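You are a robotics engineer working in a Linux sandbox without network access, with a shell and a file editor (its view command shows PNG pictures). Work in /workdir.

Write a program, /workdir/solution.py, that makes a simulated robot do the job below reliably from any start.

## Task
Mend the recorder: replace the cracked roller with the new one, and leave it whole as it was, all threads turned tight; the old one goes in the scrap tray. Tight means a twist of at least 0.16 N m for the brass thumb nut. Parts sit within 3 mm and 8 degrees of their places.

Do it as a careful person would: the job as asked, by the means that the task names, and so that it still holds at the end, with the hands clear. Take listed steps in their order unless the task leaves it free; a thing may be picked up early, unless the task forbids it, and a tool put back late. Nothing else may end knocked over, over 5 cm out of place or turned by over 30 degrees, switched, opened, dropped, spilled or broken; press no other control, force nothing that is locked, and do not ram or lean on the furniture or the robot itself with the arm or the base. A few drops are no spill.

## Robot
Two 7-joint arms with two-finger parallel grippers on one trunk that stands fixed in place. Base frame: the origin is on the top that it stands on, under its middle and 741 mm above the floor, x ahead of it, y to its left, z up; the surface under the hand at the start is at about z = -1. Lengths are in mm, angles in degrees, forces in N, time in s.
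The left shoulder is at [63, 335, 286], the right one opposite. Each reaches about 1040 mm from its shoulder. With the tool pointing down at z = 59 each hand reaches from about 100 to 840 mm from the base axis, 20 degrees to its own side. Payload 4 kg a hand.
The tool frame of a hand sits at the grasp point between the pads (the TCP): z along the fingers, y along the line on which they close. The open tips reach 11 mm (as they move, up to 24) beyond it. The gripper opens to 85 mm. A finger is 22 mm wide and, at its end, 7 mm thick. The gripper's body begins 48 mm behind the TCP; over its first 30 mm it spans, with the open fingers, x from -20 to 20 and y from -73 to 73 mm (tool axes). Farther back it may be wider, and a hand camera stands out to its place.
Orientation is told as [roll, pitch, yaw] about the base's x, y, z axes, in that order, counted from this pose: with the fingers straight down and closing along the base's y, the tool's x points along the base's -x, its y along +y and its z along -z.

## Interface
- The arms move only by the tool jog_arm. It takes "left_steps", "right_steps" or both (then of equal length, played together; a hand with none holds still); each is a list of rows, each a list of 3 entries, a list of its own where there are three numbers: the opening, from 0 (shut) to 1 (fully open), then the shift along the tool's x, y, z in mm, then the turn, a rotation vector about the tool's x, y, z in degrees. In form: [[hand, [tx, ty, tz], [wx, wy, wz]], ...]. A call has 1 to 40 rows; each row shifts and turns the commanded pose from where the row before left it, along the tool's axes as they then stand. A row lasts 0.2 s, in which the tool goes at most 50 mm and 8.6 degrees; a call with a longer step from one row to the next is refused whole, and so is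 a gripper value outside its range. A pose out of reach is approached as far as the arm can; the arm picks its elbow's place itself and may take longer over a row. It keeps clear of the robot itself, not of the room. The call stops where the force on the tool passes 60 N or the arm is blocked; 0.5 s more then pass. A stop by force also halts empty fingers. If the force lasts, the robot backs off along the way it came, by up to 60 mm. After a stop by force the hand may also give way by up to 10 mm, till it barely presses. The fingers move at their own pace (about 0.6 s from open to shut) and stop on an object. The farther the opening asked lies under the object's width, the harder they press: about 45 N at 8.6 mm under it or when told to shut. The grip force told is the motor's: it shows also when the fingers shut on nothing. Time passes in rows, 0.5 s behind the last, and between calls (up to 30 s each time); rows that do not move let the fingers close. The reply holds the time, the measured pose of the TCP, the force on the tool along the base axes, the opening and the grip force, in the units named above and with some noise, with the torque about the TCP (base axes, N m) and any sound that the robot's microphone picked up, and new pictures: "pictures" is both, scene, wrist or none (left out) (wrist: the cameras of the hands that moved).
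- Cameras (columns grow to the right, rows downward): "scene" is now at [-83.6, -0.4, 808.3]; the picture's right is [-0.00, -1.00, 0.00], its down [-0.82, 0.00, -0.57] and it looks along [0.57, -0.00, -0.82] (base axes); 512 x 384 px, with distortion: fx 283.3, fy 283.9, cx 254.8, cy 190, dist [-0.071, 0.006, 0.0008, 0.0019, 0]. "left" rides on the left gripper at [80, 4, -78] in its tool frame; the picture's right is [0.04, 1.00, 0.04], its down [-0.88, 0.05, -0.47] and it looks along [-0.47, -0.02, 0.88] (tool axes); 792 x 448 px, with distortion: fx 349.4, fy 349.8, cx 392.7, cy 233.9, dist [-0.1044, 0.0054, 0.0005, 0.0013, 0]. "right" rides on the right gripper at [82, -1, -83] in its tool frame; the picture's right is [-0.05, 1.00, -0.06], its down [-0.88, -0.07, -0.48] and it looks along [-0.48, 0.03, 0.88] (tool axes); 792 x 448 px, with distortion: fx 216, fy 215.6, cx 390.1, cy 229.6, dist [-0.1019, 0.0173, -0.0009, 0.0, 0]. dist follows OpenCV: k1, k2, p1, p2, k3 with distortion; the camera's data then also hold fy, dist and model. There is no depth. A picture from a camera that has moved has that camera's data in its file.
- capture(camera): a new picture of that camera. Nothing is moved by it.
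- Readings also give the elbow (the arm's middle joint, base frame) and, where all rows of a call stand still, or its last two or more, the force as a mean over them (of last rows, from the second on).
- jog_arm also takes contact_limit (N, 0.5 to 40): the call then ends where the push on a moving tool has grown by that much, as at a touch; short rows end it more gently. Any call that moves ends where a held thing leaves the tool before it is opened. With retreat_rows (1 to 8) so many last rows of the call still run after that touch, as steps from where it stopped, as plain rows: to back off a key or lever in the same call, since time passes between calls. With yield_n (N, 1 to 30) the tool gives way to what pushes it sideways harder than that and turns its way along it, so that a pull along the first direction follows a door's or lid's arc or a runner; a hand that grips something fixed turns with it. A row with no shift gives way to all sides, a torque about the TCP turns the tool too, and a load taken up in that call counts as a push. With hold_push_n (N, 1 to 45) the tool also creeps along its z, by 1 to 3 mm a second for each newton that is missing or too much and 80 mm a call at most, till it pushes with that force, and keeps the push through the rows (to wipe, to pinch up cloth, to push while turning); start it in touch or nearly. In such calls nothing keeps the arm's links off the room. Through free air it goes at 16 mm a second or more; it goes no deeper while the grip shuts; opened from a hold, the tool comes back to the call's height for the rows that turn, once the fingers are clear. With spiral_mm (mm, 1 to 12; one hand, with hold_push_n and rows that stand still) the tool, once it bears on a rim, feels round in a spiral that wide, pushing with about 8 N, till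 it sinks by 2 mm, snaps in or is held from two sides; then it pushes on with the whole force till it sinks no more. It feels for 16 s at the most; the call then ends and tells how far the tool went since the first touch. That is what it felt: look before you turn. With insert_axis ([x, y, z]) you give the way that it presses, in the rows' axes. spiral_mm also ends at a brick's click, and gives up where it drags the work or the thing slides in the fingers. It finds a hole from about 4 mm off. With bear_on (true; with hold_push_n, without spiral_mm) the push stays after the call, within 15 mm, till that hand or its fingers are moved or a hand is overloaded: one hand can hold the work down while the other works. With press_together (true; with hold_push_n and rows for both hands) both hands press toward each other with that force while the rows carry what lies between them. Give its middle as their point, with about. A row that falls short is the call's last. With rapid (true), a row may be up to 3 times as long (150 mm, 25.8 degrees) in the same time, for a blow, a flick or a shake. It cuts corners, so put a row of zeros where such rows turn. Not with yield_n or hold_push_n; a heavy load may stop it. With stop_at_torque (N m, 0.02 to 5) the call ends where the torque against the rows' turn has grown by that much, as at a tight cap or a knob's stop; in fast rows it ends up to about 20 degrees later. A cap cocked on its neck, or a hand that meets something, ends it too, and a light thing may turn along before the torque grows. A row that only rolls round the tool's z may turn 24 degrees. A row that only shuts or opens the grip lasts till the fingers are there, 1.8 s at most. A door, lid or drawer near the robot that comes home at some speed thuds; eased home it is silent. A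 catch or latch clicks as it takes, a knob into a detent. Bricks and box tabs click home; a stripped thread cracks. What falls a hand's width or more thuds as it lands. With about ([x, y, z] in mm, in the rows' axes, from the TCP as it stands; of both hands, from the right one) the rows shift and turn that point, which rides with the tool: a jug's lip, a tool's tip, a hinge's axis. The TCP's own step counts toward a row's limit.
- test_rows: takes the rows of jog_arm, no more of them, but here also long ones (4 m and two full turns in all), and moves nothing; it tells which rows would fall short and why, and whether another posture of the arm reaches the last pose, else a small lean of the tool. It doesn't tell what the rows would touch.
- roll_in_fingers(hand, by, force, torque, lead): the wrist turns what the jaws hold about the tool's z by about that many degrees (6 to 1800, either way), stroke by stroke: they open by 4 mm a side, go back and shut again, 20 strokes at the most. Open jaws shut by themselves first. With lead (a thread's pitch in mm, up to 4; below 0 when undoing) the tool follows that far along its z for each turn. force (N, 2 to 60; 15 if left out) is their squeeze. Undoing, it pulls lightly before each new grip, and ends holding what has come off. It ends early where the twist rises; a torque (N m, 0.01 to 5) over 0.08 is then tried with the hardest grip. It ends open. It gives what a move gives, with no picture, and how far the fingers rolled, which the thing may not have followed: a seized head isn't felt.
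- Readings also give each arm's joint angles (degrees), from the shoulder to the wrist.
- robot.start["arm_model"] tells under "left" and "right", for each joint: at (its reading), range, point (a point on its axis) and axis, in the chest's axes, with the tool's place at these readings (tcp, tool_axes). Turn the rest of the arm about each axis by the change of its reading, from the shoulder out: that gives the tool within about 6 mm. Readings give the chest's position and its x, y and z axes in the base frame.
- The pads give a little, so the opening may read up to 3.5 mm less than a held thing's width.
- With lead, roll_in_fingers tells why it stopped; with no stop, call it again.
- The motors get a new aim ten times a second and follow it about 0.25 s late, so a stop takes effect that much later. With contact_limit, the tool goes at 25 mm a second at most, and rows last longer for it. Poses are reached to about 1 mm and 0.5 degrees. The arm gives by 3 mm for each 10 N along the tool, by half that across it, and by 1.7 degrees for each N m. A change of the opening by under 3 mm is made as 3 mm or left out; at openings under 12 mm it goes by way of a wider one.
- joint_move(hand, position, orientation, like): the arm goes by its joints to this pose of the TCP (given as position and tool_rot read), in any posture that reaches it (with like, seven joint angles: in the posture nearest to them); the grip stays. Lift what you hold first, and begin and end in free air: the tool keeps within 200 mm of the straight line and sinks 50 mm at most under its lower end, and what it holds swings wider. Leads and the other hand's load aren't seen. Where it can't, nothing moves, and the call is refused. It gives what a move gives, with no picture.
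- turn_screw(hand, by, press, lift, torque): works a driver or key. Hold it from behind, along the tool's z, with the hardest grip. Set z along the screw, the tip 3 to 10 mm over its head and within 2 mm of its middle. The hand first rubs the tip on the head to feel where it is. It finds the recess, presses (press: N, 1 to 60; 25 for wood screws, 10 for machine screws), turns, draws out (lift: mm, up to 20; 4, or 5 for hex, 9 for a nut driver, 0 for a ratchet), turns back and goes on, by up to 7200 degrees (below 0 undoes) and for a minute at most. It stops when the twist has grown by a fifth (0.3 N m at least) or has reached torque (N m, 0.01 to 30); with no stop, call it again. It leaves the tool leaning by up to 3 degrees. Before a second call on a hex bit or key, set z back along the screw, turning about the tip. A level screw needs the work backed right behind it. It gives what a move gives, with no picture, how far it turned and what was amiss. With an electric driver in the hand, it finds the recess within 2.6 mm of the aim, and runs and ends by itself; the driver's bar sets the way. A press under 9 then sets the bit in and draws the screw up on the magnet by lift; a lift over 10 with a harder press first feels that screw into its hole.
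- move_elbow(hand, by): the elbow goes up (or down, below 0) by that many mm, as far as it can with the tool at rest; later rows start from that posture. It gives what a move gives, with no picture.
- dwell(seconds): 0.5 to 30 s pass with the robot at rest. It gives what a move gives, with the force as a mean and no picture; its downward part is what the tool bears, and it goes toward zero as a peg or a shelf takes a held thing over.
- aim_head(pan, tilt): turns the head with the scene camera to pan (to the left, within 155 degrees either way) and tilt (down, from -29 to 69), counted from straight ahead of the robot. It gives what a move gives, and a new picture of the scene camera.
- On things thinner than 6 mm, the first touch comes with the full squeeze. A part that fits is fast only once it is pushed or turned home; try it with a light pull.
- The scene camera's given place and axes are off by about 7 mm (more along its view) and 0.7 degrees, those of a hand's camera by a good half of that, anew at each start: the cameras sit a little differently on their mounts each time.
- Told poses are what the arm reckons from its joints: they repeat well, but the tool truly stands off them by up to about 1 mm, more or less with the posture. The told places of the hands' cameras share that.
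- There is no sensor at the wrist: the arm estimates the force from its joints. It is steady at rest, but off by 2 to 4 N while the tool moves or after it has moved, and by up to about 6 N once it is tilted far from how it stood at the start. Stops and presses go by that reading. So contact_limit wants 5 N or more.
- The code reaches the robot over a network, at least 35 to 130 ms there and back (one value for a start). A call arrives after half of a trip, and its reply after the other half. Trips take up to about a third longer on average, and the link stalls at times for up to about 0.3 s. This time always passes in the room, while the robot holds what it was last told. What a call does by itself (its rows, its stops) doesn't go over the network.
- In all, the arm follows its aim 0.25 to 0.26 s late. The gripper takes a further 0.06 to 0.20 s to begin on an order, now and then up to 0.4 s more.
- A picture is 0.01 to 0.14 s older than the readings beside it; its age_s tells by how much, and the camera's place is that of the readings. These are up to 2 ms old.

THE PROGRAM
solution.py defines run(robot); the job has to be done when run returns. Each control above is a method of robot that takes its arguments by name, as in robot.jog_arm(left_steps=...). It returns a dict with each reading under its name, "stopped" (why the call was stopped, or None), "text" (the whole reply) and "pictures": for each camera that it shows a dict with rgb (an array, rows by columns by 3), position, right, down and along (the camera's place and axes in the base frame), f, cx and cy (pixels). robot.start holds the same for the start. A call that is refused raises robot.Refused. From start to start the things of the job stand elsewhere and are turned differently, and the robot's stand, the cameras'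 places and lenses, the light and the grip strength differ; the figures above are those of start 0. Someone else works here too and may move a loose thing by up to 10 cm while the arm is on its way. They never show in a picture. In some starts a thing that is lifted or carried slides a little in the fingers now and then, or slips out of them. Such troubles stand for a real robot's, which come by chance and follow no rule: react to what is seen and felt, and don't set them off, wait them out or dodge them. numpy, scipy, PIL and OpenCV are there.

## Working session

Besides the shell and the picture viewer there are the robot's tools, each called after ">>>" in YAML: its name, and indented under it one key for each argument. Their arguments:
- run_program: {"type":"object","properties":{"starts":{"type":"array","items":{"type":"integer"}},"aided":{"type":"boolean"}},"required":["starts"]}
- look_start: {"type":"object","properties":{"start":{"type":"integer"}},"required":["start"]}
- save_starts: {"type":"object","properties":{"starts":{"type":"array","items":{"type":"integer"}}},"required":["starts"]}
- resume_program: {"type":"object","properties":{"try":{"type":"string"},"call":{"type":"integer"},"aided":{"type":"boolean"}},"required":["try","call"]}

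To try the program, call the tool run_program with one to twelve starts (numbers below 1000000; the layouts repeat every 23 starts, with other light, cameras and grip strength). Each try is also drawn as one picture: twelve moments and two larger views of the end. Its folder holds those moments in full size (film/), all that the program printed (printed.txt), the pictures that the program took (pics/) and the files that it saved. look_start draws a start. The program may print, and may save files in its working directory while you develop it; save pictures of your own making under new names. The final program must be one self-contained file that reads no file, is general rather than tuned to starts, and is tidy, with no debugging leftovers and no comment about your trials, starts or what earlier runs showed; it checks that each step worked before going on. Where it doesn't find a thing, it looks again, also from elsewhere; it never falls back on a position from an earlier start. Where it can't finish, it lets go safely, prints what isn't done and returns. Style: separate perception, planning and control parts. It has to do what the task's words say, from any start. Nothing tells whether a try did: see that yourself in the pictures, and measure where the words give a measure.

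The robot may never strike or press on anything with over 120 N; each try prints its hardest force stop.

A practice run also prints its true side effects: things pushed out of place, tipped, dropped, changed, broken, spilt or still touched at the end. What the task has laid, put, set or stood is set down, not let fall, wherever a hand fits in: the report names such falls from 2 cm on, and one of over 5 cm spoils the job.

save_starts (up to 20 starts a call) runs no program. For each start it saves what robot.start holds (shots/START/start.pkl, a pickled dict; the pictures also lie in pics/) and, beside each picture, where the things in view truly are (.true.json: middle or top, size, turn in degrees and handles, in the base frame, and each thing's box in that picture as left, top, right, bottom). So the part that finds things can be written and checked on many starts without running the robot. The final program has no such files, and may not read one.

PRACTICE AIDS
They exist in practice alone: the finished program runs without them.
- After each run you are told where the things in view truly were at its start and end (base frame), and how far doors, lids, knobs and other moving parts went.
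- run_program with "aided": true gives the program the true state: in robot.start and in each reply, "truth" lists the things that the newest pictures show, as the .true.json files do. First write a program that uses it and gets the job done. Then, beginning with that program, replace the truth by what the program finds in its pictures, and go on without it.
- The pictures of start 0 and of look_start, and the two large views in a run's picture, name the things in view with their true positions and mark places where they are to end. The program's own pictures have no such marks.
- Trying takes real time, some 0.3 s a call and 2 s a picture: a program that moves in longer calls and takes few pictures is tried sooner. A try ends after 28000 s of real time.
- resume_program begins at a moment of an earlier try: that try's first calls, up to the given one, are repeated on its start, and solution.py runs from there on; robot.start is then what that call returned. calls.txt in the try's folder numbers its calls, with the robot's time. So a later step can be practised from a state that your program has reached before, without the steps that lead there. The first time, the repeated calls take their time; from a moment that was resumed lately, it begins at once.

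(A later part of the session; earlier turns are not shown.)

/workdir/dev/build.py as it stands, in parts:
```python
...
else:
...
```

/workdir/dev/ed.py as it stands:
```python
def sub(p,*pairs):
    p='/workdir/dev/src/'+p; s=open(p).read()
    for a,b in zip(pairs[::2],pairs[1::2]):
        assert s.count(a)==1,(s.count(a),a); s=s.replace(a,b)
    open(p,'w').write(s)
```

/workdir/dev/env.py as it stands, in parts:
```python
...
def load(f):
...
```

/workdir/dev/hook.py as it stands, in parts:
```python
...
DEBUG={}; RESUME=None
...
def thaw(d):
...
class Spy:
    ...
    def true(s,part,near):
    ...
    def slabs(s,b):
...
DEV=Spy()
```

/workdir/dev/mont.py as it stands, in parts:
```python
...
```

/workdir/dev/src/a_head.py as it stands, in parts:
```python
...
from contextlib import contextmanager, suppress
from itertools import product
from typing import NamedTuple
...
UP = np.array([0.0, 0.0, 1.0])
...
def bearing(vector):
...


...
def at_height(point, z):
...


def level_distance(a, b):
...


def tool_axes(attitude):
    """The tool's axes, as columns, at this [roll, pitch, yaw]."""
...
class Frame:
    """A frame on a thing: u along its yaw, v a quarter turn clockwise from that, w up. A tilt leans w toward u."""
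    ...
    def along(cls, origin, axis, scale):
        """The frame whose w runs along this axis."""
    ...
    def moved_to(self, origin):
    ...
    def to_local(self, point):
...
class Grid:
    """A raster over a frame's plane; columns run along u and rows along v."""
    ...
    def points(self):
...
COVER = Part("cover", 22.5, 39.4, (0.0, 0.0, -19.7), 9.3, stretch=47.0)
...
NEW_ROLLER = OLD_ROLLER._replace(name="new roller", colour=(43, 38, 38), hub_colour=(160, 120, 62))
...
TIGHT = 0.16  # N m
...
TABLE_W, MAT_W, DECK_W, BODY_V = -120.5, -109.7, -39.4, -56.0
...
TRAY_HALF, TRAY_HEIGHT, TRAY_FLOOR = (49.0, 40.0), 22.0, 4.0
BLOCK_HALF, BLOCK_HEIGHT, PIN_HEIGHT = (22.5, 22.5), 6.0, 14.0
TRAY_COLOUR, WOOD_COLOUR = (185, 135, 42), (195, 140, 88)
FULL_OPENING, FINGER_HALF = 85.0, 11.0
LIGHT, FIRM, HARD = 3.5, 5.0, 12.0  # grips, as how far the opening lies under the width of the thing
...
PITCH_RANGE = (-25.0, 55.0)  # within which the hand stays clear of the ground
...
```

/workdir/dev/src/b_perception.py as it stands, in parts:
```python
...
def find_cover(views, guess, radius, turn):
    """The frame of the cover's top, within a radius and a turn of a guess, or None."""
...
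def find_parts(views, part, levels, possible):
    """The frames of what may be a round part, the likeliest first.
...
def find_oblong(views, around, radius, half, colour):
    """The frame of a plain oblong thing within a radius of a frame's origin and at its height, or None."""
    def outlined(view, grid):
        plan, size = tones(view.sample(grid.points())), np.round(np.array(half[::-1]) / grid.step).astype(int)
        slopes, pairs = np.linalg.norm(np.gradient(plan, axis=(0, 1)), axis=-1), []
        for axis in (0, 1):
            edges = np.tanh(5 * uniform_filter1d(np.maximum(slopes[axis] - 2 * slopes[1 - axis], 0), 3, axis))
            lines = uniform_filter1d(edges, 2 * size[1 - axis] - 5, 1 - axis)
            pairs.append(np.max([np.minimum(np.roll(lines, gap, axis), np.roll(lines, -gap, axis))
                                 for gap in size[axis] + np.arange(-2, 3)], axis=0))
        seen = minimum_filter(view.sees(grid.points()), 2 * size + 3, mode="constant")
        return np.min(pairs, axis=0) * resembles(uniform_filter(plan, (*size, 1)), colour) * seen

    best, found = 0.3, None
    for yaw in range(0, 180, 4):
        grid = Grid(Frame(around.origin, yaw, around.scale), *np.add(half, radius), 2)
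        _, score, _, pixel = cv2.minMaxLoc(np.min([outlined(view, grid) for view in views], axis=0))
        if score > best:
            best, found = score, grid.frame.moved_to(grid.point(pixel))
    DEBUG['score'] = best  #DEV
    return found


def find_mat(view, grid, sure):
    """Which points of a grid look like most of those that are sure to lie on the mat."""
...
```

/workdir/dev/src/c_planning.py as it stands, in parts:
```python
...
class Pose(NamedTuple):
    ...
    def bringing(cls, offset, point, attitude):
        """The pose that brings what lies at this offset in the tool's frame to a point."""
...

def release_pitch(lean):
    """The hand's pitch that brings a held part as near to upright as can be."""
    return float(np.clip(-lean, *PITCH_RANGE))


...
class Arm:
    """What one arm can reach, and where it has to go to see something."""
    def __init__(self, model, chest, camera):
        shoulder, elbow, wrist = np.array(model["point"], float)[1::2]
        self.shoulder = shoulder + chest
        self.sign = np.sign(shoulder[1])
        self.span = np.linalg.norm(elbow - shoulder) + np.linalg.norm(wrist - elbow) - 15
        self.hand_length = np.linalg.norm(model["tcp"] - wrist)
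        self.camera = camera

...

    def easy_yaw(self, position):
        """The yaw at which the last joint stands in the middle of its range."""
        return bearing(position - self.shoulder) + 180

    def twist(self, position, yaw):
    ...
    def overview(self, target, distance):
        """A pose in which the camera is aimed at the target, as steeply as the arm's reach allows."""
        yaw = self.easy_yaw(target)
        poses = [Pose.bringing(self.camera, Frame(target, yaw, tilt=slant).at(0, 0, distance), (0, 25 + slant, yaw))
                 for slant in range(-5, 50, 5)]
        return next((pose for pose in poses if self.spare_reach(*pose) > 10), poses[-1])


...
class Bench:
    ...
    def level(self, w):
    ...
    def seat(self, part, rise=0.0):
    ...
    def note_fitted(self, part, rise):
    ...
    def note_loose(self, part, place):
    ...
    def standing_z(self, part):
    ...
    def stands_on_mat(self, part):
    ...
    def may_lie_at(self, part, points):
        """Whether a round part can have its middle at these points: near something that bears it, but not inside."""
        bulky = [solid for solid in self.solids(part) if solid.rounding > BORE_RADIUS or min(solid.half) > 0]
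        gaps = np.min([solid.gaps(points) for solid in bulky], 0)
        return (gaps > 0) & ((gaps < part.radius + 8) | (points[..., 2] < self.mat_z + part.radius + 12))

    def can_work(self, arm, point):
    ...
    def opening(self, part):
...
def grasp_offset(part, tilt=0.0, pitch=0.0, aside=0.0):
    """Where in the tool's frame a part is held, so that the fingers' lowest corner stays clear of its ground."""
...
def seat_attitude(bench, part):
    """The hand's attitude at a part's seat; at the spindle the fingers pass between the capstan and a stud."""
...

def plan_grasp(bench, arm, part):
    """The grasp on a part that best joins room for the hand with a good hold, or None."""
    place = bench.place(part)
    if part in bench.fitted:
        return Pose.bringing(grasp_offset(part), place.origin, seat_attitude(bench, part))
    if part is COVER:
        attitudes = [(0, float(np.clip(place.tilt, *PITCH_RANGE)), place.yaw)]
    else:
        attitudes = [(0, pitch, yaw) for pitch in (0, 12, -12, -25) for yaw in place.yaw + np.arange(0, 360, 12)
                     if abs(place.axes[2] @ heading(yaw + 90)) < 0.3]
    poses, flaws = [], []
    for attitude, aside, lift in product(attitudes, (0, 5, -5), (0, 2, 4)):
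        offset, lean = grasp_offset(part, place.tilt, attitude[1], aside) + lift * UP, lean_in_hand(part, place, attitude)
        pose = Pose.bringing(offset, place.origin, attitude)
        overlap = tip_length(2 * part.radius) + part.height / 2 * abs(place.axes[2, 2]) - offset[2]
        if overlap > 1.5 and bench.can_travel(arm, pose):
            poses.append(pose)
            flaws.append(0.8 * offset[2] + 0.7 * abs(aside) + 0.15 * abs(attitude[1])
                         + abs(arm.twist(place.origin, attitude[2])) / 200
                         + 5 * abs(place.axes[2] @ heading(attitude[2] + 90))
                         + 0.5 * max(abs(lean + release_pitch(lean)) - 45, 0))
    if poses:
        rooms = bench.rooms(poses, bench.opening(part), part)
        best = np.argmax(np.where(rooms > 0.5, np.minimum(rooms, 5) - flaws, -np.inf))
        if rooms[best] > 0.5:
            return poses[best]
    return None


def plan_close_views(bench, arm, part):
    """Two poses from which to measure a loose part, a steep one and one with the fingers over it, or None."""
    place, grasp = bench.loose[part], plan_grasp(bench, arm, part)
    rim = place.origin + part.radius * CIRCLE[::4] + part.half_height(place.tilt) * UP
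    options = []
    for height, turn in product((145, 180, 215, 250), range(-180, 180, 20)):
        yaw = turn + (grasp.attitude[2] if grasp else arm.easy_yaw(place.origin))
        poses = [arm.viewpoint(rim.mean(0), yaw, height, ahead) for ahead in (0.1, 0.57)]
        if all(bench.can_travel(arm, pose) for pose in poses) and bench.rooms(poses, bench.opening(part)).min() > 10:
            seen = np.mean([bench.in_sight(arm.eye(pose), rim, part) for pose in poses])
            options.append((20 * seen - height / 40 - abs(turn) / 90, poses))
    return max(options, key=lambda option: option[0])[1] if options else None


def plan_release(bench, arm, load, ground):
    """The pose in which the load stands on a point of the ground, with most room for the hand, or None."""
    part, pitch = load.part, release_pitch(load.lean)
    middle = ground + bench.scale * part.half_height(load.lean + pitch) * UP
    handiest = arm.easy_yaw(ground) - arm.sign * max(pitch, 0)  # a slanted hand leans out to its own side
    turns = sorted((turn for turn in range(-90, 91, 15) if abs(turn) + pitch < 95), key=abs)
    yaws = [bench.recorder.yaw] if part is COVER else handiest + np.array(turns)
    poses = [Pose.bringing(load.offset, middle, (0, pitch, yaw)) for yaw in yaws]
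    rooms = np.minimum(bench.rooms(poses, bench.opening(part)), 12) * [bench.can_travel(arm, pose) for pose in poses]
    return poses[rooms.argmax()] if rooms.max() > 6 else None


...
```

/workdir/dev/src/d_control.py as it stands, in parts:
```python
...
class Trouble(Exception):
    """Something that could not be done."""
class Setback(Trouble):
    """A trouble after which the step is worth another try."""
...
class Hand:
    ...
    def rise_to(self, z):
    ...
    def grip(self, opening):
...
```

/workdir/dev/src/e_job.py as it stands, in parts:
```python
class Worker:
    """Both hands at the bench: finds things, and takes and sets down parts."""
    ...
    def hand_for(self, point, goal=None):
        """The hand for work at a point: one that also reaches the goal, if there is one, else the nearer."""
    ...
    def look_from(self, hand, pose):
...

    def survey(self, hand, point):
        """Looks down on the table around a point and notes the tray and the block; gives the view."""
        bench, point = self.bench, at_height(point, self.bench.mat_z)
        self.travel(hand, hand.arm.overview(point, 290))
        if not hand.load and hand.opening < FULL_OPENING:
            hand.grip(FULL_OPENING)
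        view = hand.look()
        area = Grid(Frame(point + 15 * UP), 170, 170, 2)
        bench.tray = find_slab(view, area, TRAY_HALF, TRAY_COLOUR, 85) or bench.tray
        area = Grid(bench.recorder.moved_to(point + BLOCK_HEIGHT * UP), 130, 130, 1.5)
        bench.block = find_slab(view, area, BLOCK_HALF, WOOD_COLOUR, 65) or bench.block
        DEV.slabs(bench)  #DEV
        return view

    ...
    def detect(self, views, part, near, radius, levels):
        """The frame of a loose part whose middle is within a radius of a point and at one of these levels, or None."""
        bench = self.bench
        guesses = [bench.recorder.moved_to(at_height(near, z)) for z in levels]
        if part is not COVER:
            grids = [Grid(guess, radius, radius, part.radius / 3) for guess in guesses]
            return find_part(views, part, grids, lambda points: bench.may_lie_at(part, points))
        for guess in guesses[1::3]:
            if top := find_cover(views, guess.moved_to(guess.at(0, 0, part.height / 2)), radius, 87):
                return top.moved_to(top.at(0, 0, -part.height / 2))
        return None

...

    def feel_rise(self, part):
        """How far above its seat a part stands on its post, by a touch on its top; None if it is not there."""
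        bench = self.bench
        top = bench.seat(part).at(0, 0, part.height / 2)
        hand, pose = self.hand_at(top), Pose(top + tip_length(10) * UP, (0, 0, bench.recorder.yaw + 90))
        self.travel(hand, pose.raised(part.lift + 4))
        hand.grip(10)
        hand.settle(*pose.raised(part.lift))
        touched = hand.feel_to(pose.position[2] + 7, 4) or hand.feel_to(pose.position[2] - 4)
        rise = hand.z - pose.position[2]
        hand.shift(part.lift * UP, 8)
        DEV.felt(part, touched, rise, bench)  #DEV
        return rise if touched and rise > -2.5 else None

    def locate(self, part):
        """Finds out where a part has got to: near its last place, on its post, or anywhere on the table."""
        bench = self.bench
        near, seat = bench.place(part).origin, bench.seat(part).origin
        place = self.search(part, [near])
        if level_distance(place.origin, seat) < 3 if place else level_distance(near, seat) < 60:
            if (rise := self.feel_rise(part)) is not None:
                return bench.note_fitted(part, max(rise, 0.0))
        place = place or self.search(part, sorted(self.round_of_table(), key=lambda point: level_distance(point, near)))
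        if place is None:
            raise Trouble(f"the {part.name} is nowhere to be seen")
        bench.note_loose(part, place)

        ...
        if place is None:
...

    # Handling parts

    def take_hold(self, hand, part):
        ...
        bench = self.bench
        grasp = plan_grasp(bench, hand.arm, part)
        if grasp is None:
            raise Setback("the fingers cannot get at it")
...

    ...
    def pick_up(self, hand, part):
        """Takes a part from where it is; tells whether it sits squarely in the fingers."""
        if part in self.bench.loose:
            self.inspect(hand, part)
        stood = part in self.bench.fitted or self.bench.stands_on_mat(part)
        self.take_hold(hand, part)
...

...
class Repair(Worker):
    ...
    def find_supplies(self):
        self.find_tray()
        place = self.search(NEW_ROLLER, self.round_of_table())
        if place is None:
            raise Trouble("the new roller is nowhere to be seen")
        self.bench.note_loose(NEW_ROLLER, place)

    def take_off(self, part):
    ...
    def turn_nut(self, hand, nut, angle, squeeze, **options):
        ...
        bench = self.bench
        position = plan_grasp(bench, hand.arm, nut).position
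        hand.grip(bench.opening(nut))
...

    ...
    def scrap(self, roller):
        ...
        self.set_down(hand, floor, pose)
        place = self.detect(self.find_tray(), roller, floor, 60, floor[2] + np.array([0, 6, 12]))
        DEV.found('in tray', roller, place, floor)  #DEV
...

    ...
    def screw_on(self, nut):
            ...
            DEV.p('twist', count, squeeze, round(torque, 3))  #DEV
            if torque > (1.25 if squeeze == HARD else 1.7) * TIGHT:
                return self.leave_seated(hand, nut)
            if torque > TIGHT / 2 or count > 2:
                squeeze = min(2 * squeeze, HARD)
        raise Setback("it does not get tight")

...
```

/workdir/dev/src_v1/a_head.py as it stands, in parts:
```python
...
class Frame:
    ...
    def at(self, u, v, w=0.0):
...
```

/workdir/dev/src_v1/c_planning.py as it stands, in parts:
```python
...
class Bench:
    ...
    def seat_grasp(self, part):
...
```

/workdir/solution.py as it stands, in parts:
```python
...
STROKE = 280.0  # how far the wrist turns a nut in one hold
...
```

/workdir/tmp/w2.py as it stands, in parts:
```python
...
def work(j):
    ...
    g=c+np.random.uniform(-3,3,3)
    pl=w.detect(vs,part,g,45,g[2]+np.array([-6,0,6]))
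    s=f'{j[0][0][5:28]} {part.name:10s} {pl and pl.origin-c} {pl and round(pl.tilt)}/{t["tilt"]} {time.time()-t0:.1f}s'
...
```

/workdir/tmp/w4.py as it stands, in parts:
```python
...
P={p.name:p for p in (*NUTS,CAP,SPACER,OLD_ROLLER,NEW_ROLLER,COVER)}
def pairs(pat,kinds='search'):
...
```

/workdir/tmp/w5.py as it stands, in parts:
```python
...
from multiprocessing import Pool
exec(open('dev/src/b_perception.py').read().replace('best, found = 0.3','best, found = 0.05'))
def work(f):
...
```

```bash
cd /workdir && python - <<'EOF'
exec(open('dev/ed.py').read())
p='dev/src/c_planning.py'; s=open(p).read()
a=s.index('        self.span = '); b=s.index('    def easy_yaw(')
s=s[:a]+'''        self.upper_arm, self.forearm = np.linalg.norm(elbow - shoulder), np.linalg.norm(wrist - elbow)
        self.hand_length = np.linalg.norm(model["tcp"] - wrist)
        self.camera = camera

    def to_wrist(self, position, attitude):
        return position - self.hand_length * tool_axes(attitude)[:, 2] - self.shoulder

    def spare_reach(self, position, attitude=(0, 0, 0)):
        return self.upper_arm + self.forearm - 15 - np.linalg.norm(self.to_wrist(position, attitude))

    def wrist_angles(self, pose):
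        """The angles of the last two joints, with the elbow up."""
        line = self.to_wrist(*pose)
        length = np.linalg.norm(line)
        cos = np.clip((self.forearm ** 2 + length ** 2 - self.upper_arm ** 2) / (2 * self.forearm * length), -1, 1)
        x, y, z = Frame.along(np.zeros(3), line, 1).at(np.sqrt(1 - cos ** 2), 0, cos) @ tool_axes(pose.attitude)
        return bearing([z, np.hypot(x, y)]), bearing([x, y])

    def reaches(self, pose):
        bend, roll = self.wrist_angles(pose)
        return (self.spare_reach(*pose) > 0 and np.linalg.norm(self.to_wrist(*pose)) > 0.75 * self.forearm
                and 12 < bend < 110 and max(abs(roll), abs(self.twist(pose.position, pose.attitude[2]))) < STROKE / 2)

'''+s[b:]
open(p,'w').write(s)
sub('c_planning.py','''as steeply as the arm's reach allows."""''','''as steeply as the arm's reach allows, or None."""''',
"if self.spare_reach(*pose) > 10), poses[-1])","if self.reaches(pose)), None)",
'''        return (gaps > 0) & ((gaps < part.radius + 8) | (points[..., 2] < self.mat_z + part.radius + 12))
''','''        borne = (gaps < part.radius + 8) | (points[..., 2] < self.mat_z + part.radius + 12)
        return (gaps > 0) & borne & (self.recorder.to_local(points)[..., 1] > -160)  # beyond that stands the leaflet
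''')
EOF
cat > tmp/w6.py <<'EOF'
exec(open('/workdir/dev/env.py').read())
import re
S=pickle.load(open('shots/0/start.pkl','rb'))
arms=[Arm(S['arm_model'][s],np.array(S['chest position']),np.array([81,0,-80.])) for s in ('left','right')]
print(arms[0].upper_arm,arms[0].forearm)
for f in sorted(glob.glob('runs/03*/trace.txt')):
  last=None; ez=[]
  for l in open(f):
    m=re.match(r'(\d+) \S+ (\S+) ([lr]) (\[.*?\]) (\[.*?\]) .* q (\[.*?\]) ez (\d+)',l)
    if m and 'set_down>feel_to' in m[2] and eval(m[5])[1]>30: last=m
  if last:
    m=last; a=arms[m[3]=='r']; P=Pose(np.array(eval(m[4])),eval(m[5])); print(f[5:16],m[3],m[4],round(P.attitude[2]),round(np.linalg.norm(a.to_wrist(*P))),np.round(a.wrist_angles(P)),m[6],m[7])
EOF
python tmp/w6.py
```

```text
420.75581992409803 314.3977417221695
030_start0/ l [501.6, 273.9, 35.4] 97 440 [  51. -152.] [-30, 52, -16, 107, -45, 42, 142] 548
030_start1/ l [532.3, 472.1, 30.2] 86 596 [  77. -146.] [-42, 64, -14, 71, -20, 74, 138] 472
030_start10 l [559.5, 298.4, 31.1] 85 544 [  64. -142.] [-22, 58, -5, 85, -38, 63, 139] 510
030_start11 r [590.5, -262.6, 33.5] -94 531 [ 58. 138.] [-25, 58, -17, 87, -36, 51, 127] 510
030_start13 l [607.0, 330.2, 33.4] 95 565 [  64. -136.] [-29, 61, -15, 79, -32, 58, 127] 493
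030_start16 r [509.6, -363.8, 33.7] -93 497 [ 60. 149.] [-28, 54, 1, 96, -44, 61, 148] 534
030_start19 l [568.1, 453.8, 35.4] 78 636 [  85. -144.] [-33, 67, -6, 59, -25, 84, 141] 450
030_start21 r [598.3, -273.4, 28.8] -86 571 [ 66. 138.] [-25, 62, -18, 78, -28, 59, 126] 484
030_start6/ r [451.4, -247.4, 30.9] -100 371 [ 45. 165.] [-23, 48, -5, 121, -67, 42, 162] 568
030_start7/ l [558.4, 459.0, 34.0] 102 558 [  66. -140.] [-41, 59, -9, 81, -34, 64, 135] 501
031_start27 r [615.3, -329.1, 36.9] -95 573 [ 65. 135.] [-28, 61, -14, 77, -33, 60, 127] 492
031_start32 l [630.7, 325.4, 34.2] 90 603 [  70. -133.] [-26, 64, -14, 69, -30, 66, 126] 470
031_start35 l [659.7, 329.1, 28.9] 83 654 [  79. -130.] [-20, 70, -4, 54, -34, 79, 128] 431
031_start37 l [505.0, 384.9, 35.4] 109 450 [  52. -151.] [-43, 52, -14, 105, -44, 45, 142] 546
031_start40 r [623.0, -287.4, 30.6] -90 584 [ 66. 134.] [-24, 63, -15, 74, -31, 61, 126] 480
031_start43 r [554.2, -372.9, 28.5] -101 516 [ 59. 143.] [-32, 56, -6, 91, -43, 56, 140] 521
031_start46 l [598.1, 288.9, 36.0] 97 536 [  58. -137.] [-26, 58, -14, 86, -38, 53, 128] 510
032_start13 l [430.9, 286.7, 33.8] 130 262 [ 45. 169.] [13, 62, 57, 142, -101, 91, 175] 475
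032_start15 l [471.3, 256.3, 36.2] 126 300 [ 42. 180.] [-7, 46, 14, 134, -106, 52, 175] 577
```

```bash
cd /workdir && python - <<'EOF'
exec(open('dev/ed.py').read())
sub('c_planning.py','''def release_pitch(lean):
    """The hand's pitch that brings a held part as near to upright as can be."""
    return float(np.clip(-lean, *PITCH_RANGE))
''','''def release_pitch(part, lean):
    """The hand's pitch for setting a held part upright; a small one settles on its face from a slight tilt."""
    slight = 0 if part is COVER else np.clip(lean, -22, 22)
    return float(np.clip(slight - lean, *PITCH_RANGE))
''',"release_pitch(lean))","release_pitch(part, lean))","release_pitch(load.lean)","release_pitch(load.part, load.lean)",
"and 12 < bend < 110 and max(abs(roll), abs(self.twist(pose.position, pose.attitude[2]))) < STROKE / 2)",
"and 12 < bend < 110 and abs(roll) < 155 and abs(self.twist(pose.position, pose.attitude[2])) < 140)",
'''    handiest = arm.easy_yaw(ground) - arm.sign * max(pitch, 0)  # a slanted hand leans out to its own side
    turns = sorted((turn for turn in range(-90, 91, 15) if abs(turn) + pitch < 95), key=abs)
    yaws = [bench.recorder.yaw] if part is COVER else handiest + np.array(turns)
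''','''    outward = sorted(range(-90 if pitch < 10 else 15, 106, 15), key=abs)  # a slanted hand leans out to its own side
    yaws = [bench.recorder.yaw] if part is COVER else arm.easy_yaw(ground) - arm.sign * np.array(outward)
''')
sub('b_perception.py',"best, found = 0.3, None","best, found = 0.55, None")
p='dev/src/e_job.py'; s=open(p).read()
a=s.index('    def survey('); b=s.index('    def feel_rise(')
s=s[:a]+'''    def survey(self, hand, *points):
        """Views of the table around each of these points, as far as the hand can get them."""
        poses = [hand.arm.overview(at_height(point, self.bench.mat_z), 290) for point in points]
        hand.rise_to(self.bench.safe_z)
        hand.grip(FULL_OPENING)
        return [self.look_from(hand, pose) for pose in poses if pose]

    def map_mat(self, hand):
        """Notes the bare places of the mat on this hand's side of the recorder."""
        bench, side = self.bench, hand.arm.sign
        beside_case = (abs(bench.mat.u - 190 * side) < 40) & (abs(bench.mat.v) < 60)
        for view in self.survey(hand, bench.recorder.at(240 * side, -30)):
            bench.bare |= find_mat(view, bench.mat, beside_case) & (side * bench.mat.u > 130)

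    def view_twice(self, point):
        """Two views of the table around a point, from places side by side, or None. Notes the wooden block in them."""
        bench, hand = self.bench, self.hand_for(point)
        around = Frame(at_height(point, bench.mat_z + BLOCK_HEIGHT), hand.arm.easy_yaw(point), bench.scale)
        views = self.survey(hand, around.at(20, -40), around.at(20, 40))
        if len(views) < 2:
            return None
        bench.block = find_oblong(views, around, 130, BLOCK_HALF, WOOD_COLOUR) or bench.block
        DEV.slabs(bench)  #DEV
        return views

    def round_of_table(self):
        return [self.bench.recorder.at(u, v) for u, v in self.ROUND]

    def find_tray(self):
        """Looks where the tray is now, till it is seen from straight above; gives those views."""
        bench = self.bench
        for point in ([bench.tray.origin] if bench.tray else []) + self.round_of_table():
            for _ in range(3):
                views, rim = self.view_twice(point), Frame(at_height(point, bench.mat_z + TRAY_HEIGHT))
                tray = views and find_oblong(views, rim, 170, TRAY_HALF, TRAY_COLOUR)
                if not tray:
                    break
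                if level_distance(tray.origin, point) < 30:
                    bench.tray = tray
                    DEV.slabs(bench)  #DEV
                    return views
                point = tray.origin
        raise Trouble("the scrap tray is nowhere to be seen")

    def sightings(self, views, part, near, radius, levels):
        """The frames of what may be a loose part, with its middle within a radius of a point and at one of these levels."""
        bench = self.bench
        tops = [bench.recorder.moved_to(at_height(near, z + part.height / 2)) for z in levels]
        if part is COVER:
            found = filter(None, (find_cover(views, top, radius, 87) for top in tops[1::3]))
            return (top.moved_to(top.at(0, 0, -part.height / 2)) for top in found)
        grids = [Grid(top, radius, radius, 1.5) for top in tops]
        return find_parts(views, part, grids, lambda points: bench.may_lie_at(part, points))

    def inspect(self, hand, part, guess):
        """Measures a loose part from close by and notes its place; tells whether it is there."""
        bench = self.bench
        poses = plan_close_views(bench, hand.arm, part, guess)
        if poses is None:
            return False
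        hand.grip(bench.opening(part))
        views = [self.look_from(hand, pose) for pose in poses]
        place = next(self.sightings(views, part, guess.origin, 30, guess.origin[2] + np.array([-6, 0, 6])), None)
        DEV.found('close', part, place, guess.origin)  #DEV
        if place is None:
            return False
        bench.note_loose(part, place)
        if bench.stands_on_mat(part):  # the mat's height is better known than the depth that the views give
            top, eye = place.at(0, 0, part.height / 2), views[0].position
            top = eye + (top - eye) * (bench.mat_z + bench.scale * part.height - eye[2]) / (top[2] - eye[2])
            bench.note_loose(part, Frame(at_height(top, bench.standing_z(part)), place.yaw, bench.scale))
        return True

    def search(self, part, points):
        """Looks for a loose part around each point in turn and notes its place; tells whether it was found."""
        levels = np.arange(self.bench.level(TABLE_W), self.bench.level(15), 6) + part.height / 2
        for point in points:
            if views := self.view_twice(point):
                DEV.found('search', part, None, point)  #DEV
                for guess in self.sightings(views, part, point, 160, levels):
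                    DEV.found(' lead', part, guess, point)  #DEV
                    if self.inspect(self.hand_for(guess.origin), part, guess):
                        return True
        return False

'''+s[b:]
a=s.index('    def locate('); b=s.index('    # Handling parts')
s=s[:a]+'''    def locate(self, part):
        """Finds out where a part has got to: near its last place, on its post, or anywhere on the table."""
        bench = self.bench
        near = bench.place(part).origin
        seen = self.search(part, [near])
        if not seen or level_distance(bench.place(part).origin, bench.seat(part).origin) < 3:
            if (rise := self.feel_rise(part)) is not None:
                bench.note_fitted(part, max(rise, 0.0))
            elif not (seen or self.search(part, sorted(self.round_of_table(), key=partial(level_distance, near)))):
                raise Trouble(f"the {part.name} is nowhere to be seen")

'''+s[b:]
open(p,'w').write(s)
sub('a_head.py',"from itertools","from functools import partial\nfrom itertools")
sub('e_job.py',"lambda points: bench.may_lie_at(part, points)","partial(bench.may_lie_at, part)",
'''        if part in self.bench.loose:
            self.inspect(hand, part)
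''','''        if part in self.bench.loose and not self.inspect(hand, part, self.bench.loose[part]):
            raise Setback("it is not where it was")
''','''        place = self.search(NEW_ROLLER, self.round_of_table())
        if place is None:
            raise Trouble("the new roller is nowhere to be seen")
        self.bench.note_loose(NEW_ROLLER, place)
''','''        if not self.search(NEW_ROLLER, self.round_of_table()):
            raise Trouble("the new roller is nowhere to be seen")
''',"place = self.detect(self.find_tray(), roller, floor, 60, floor[2] + np.array([0, 6, 12]))",
"place = next(self.sightings(self.find_tray(), roller, floor, 60, floor[2] + np.array([0, 6, 12])), None)",
"grasp = plan_grasp(bench, hand.arm, part)\n","grasp = seat_grasp(bench, part) if part in bench.fitted else plan_grasp(bench, hand.arm, part, bench.loose[part])\n",
"plan_grasp(bench, hand.arm, nut).position","seat_grasp(bench, nut).position",
'''            if torque > (1.25 if squeeze == HARD else 1.7) * TIGHT:''','''            if torque > (1.25 if squeeze == HARD else 1.45) * TIGHT:''',
"min(2 * squeeze, HARD)","min(1.4 * squeeze, HARD)")
sub('c_planning.py','''def plan_grasp(bench, arm, part):
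    """The grasp on a part that best joins room for the hand with a good hold, or None."""
    place = bench.place(part)
    if part in bench.fitted:
        return Pose.bringing(grasp_offset(part), place.origin, seat_attitude(bench, part))
''','''def seat_grasp(bench, part):
    return Pose.bringing(grasp_offset(part), bench.place(part).origin, seat_attitude(bench, part))


def plan_grasp(bench, arm, part, place):
    """The grasp on a loose part that best joins room for the hand with a good hold, or None."""
''',"def plan_close_views(bench, arm, part):","def plan_close_views(bench, arm, part, place):",
"    place, grasp = bench.loose[part], plan_grasp(bench, arm, part)\n","    grasp = plan_grasp(bench, arm, part, place)\n")
EOF
sed -i 's/pl=w.detect(vs,part,g,45,g\[2\]+np.array(\[-6,0,6\]))/pl=next(w.sightings(vs,part,g,30,g[2]+np.array([-6,0,6])),None)/' tmp/w2.py
cat > tmp/w7.py <<'EOF'
exec(open('/workdir/tmp/w4.py').read().split("if __name__")[0])
from multiprocessing import Pool
def work(j):
    fs,n,_=j; vs=[load(f) for f in fs]; part=P[n]; w=Worker.__new__(Worker); w.bench=b=thaw(vs[0].d['state'])
    c=np.mean([v.position+v.axes[2]*(b.mat_z-v.position[2])/v.axes[2,2] for v in vs],0); t0=time.time()
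    DEV.truth=vs[1].truth; t=DEV.true(part,c); T=np.array(t['centre']) if t else np.zeros(3)
    out=f'{fs[0][9:28]} {n[:5]} d{level_distance(T,c):.0f}'
    for pl in w.sightings(vs,part,c,160,np.arange(b.level(TABLE_W),b.level(15),6)+part.height/2):
        x=DEBUG['tried'][-1]; t=DEV.true(part,pl.origin); ok=t and level_distance(t['centre'],pl.origin)<6
        out+=f" | {'OK' if ok else 'FALSE'} #{len(DEBUG['tried'])} {x[0]:.2f} {b.recorder.to_local(pl.origin).round()} {pl.tilt:.0f}"
        if ok: break
    out+=f" top {DEBUG['tried'] and DEBUG['tried'][0][0]:.2f} {time.time()-t0:.0f}s"
    tr=find_oblong(vs,Frame(c+TRAY_HEIGHT*UP),170,TRAY_HALF,TRAY_COLOUR); t=true(vs[1],'scrap tray')
    if tr: out+=f" tray {level_distance(tr.origin,t[0]['centre']):.0f} {DEBUG['score']:.2f}"
    tr=find_oblong(vs,b.recorder.moved_to(c+6*UP),130,BLOCK_HALF,WOOD_COLOUR)
    if tr: out+=f" block {b.recorder.to_local(tr.origin)[:2].round()} {DEBUG['score']:.2f}"
    return out
with Pool(2) as p: print('\n'.join(p.map(work,pairs(sys.argv[1]))))
EOF
export OMP_NUM_THREADS=1 OPENBLAS_NUM_THREADS=1; python tmp/w2.py | sed 's/  */ /g' | grep -v 'nut \[' | grep -v '^ [12].[09]'; python tmp/w7.py 'runs/032*' | sed 's/  */ /g'
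```

```text
78
028_start16/v0354_right new roller [ 0.34 -2.25 -0.49] 0/16 0.6s
 1.50 [ 1.4 -6.35 4.99] [ 0.34 -2.25 -0.49] 0 [-0.05 0.05 1.12 0.23 0.12 0.89 -1.86 0.96] [-0.27 0.07 1.45 0.4 0.2 1. -2.58 0.85]
left nut 26 [-0.68 0.03 -1.09] [0.35 0.26 0.46]
 [-0.49 0.02 -0.05 0.01 0.06 1. -1.58 0.84 1.98] [ 0.51 0.4 0.19 0.24 0.14 1. -0.94 0.98 2. ]
right nut 6 [-0.74 -0.17 -1.5 ] [0.48 0.37 0.33]
 [-0.45 0.02 0.03 0.05 0.07 1. -1.68 0.84 1.99] [ 0.18 0.39 0.2 0.25 0.14 1. -1.04 0.98 2. ]
cap 12 [-0.32 -0.01 -1.18] [0.4 0.32 0.66]
 [-0.22 0.01 -0.1 0.04 0.02 1. -1.25 0.84 1. ] [0.55 0.47 0.19 0.63 0.24 1. 0.06 0.98 1.87]
spacer 10 [ 0.23 -0.09 -0.68] [0.35 0.49 0.26]
 [-0.13 0.04 -0.2 0.04 0.03 1. -1.74 0.84 1.24] [ 0.38 0.16 0.06 0.21 0.14 1. -0.65 0.98 1.84]
cracked roller 1 [-0.38 -0.19 -0.84] [0. 0. 0.]
 [-0.26 0.03 -0.39 0.15 0.06 1. -1.07 0.86 1.81] [-0.12 0.04 -0.25 0.25 0.07 1. -0.87 0.97 1.81]
new roller 14 [-0.23 -0.03 -0.66] [0.65 0.7 0.92]
 [-0.6 0.02 0.77 0.07 0.07 0.89 -2.67 0.84 1.36] [ 0.38 0.24 1.73 0.63 0.2 1. -1.36 0.97 1.85]
cover 9 [-0.15 -0.28 0.18] [0.2 0.52 0.41]
start13/v0084_right new r d104 | OK #1 1.71 [-238. 59. -106.] 0 top 1.71 2s tray 6 0.76 block [-245. -5.] 0.79
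start13/v0088_right new r d115 top 0.97 7s
start13/v0094_left. new r d309 top 1.71 7s
start13/v0098_left. new r d281 | FALSE #8 0.79 [ 172. -70. -119.] 75 top 1.80 8s
start13/v0102_left. new r d484 | FALSE #5 0.79 [ 388. -108. -91.] 70 top 0.93 7s
start13/v0421_left. new r d338 top 0.93 6s
start13/v0425_left. new r d280 top 0.92 7s
start13/v0429_left. new r d308 top 1.98 6s
start13/v0433_left. new r d483 top 1.98 7s
start13/v0437_left. new r d486 top 1.92 6s
start13/v0452_left. new r d519 | FALSE #8 0.79 [ 410. -121. -123.] 86 top 1.99 6s
start13/v0468_left. new r d392 | FALSE #6 0.83 [ 302. -68. -110.] 90 | FALSE #8 0.79 [ 0. -155. -30.] 50 top 1.99 6s
start13/v0472_left. new r d484 | FALSE #7 0.81 [ 390. -110. -93.] 71 top 1.99 6s
start13/v0476_left. new r d308 top 1.98 5s
start13/v0480_left. new r d279 top 0.98 7s
start13/v0484_left. new r d486 | FALSE #7 0.71 [272. -16. -65.] 81 top 1.92 6s
start15/v0063_right new r d245 top 1.25 5s tray 4 0.82 block [-224. 17.] 0.76
start15/v0356_right new r d122 | OK #2 1.33 [ -75. 121. -105.] 0 top 1.86 2s
start15/v0360_right new r d165 | OK #1 1.35 [ -75. 120. -104.] 0 top 1.35 2s
start15/v0364_right new r d84 | OK #2 1.51 [ -75. 120. -104.] 0 top 1.90 2s tray 6 0.86 block [-223. 16.] 0.56
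start15/v0368_right new r d245 top 1.33 5s tray 4 0.83 block [-224. 17.] 0.75
start15/v0375_left. new r d156 | OK #2 1.61 [ -76. 120. -105.] 0 top 1.88 2s
start15/v0736_left. right d130 | OK #1 1.91 [ 211. -12. -102.] 0 top 1.91 2s
```

```bash
cd /workdir && python dev/build.py
```

```text
1627 lines
```

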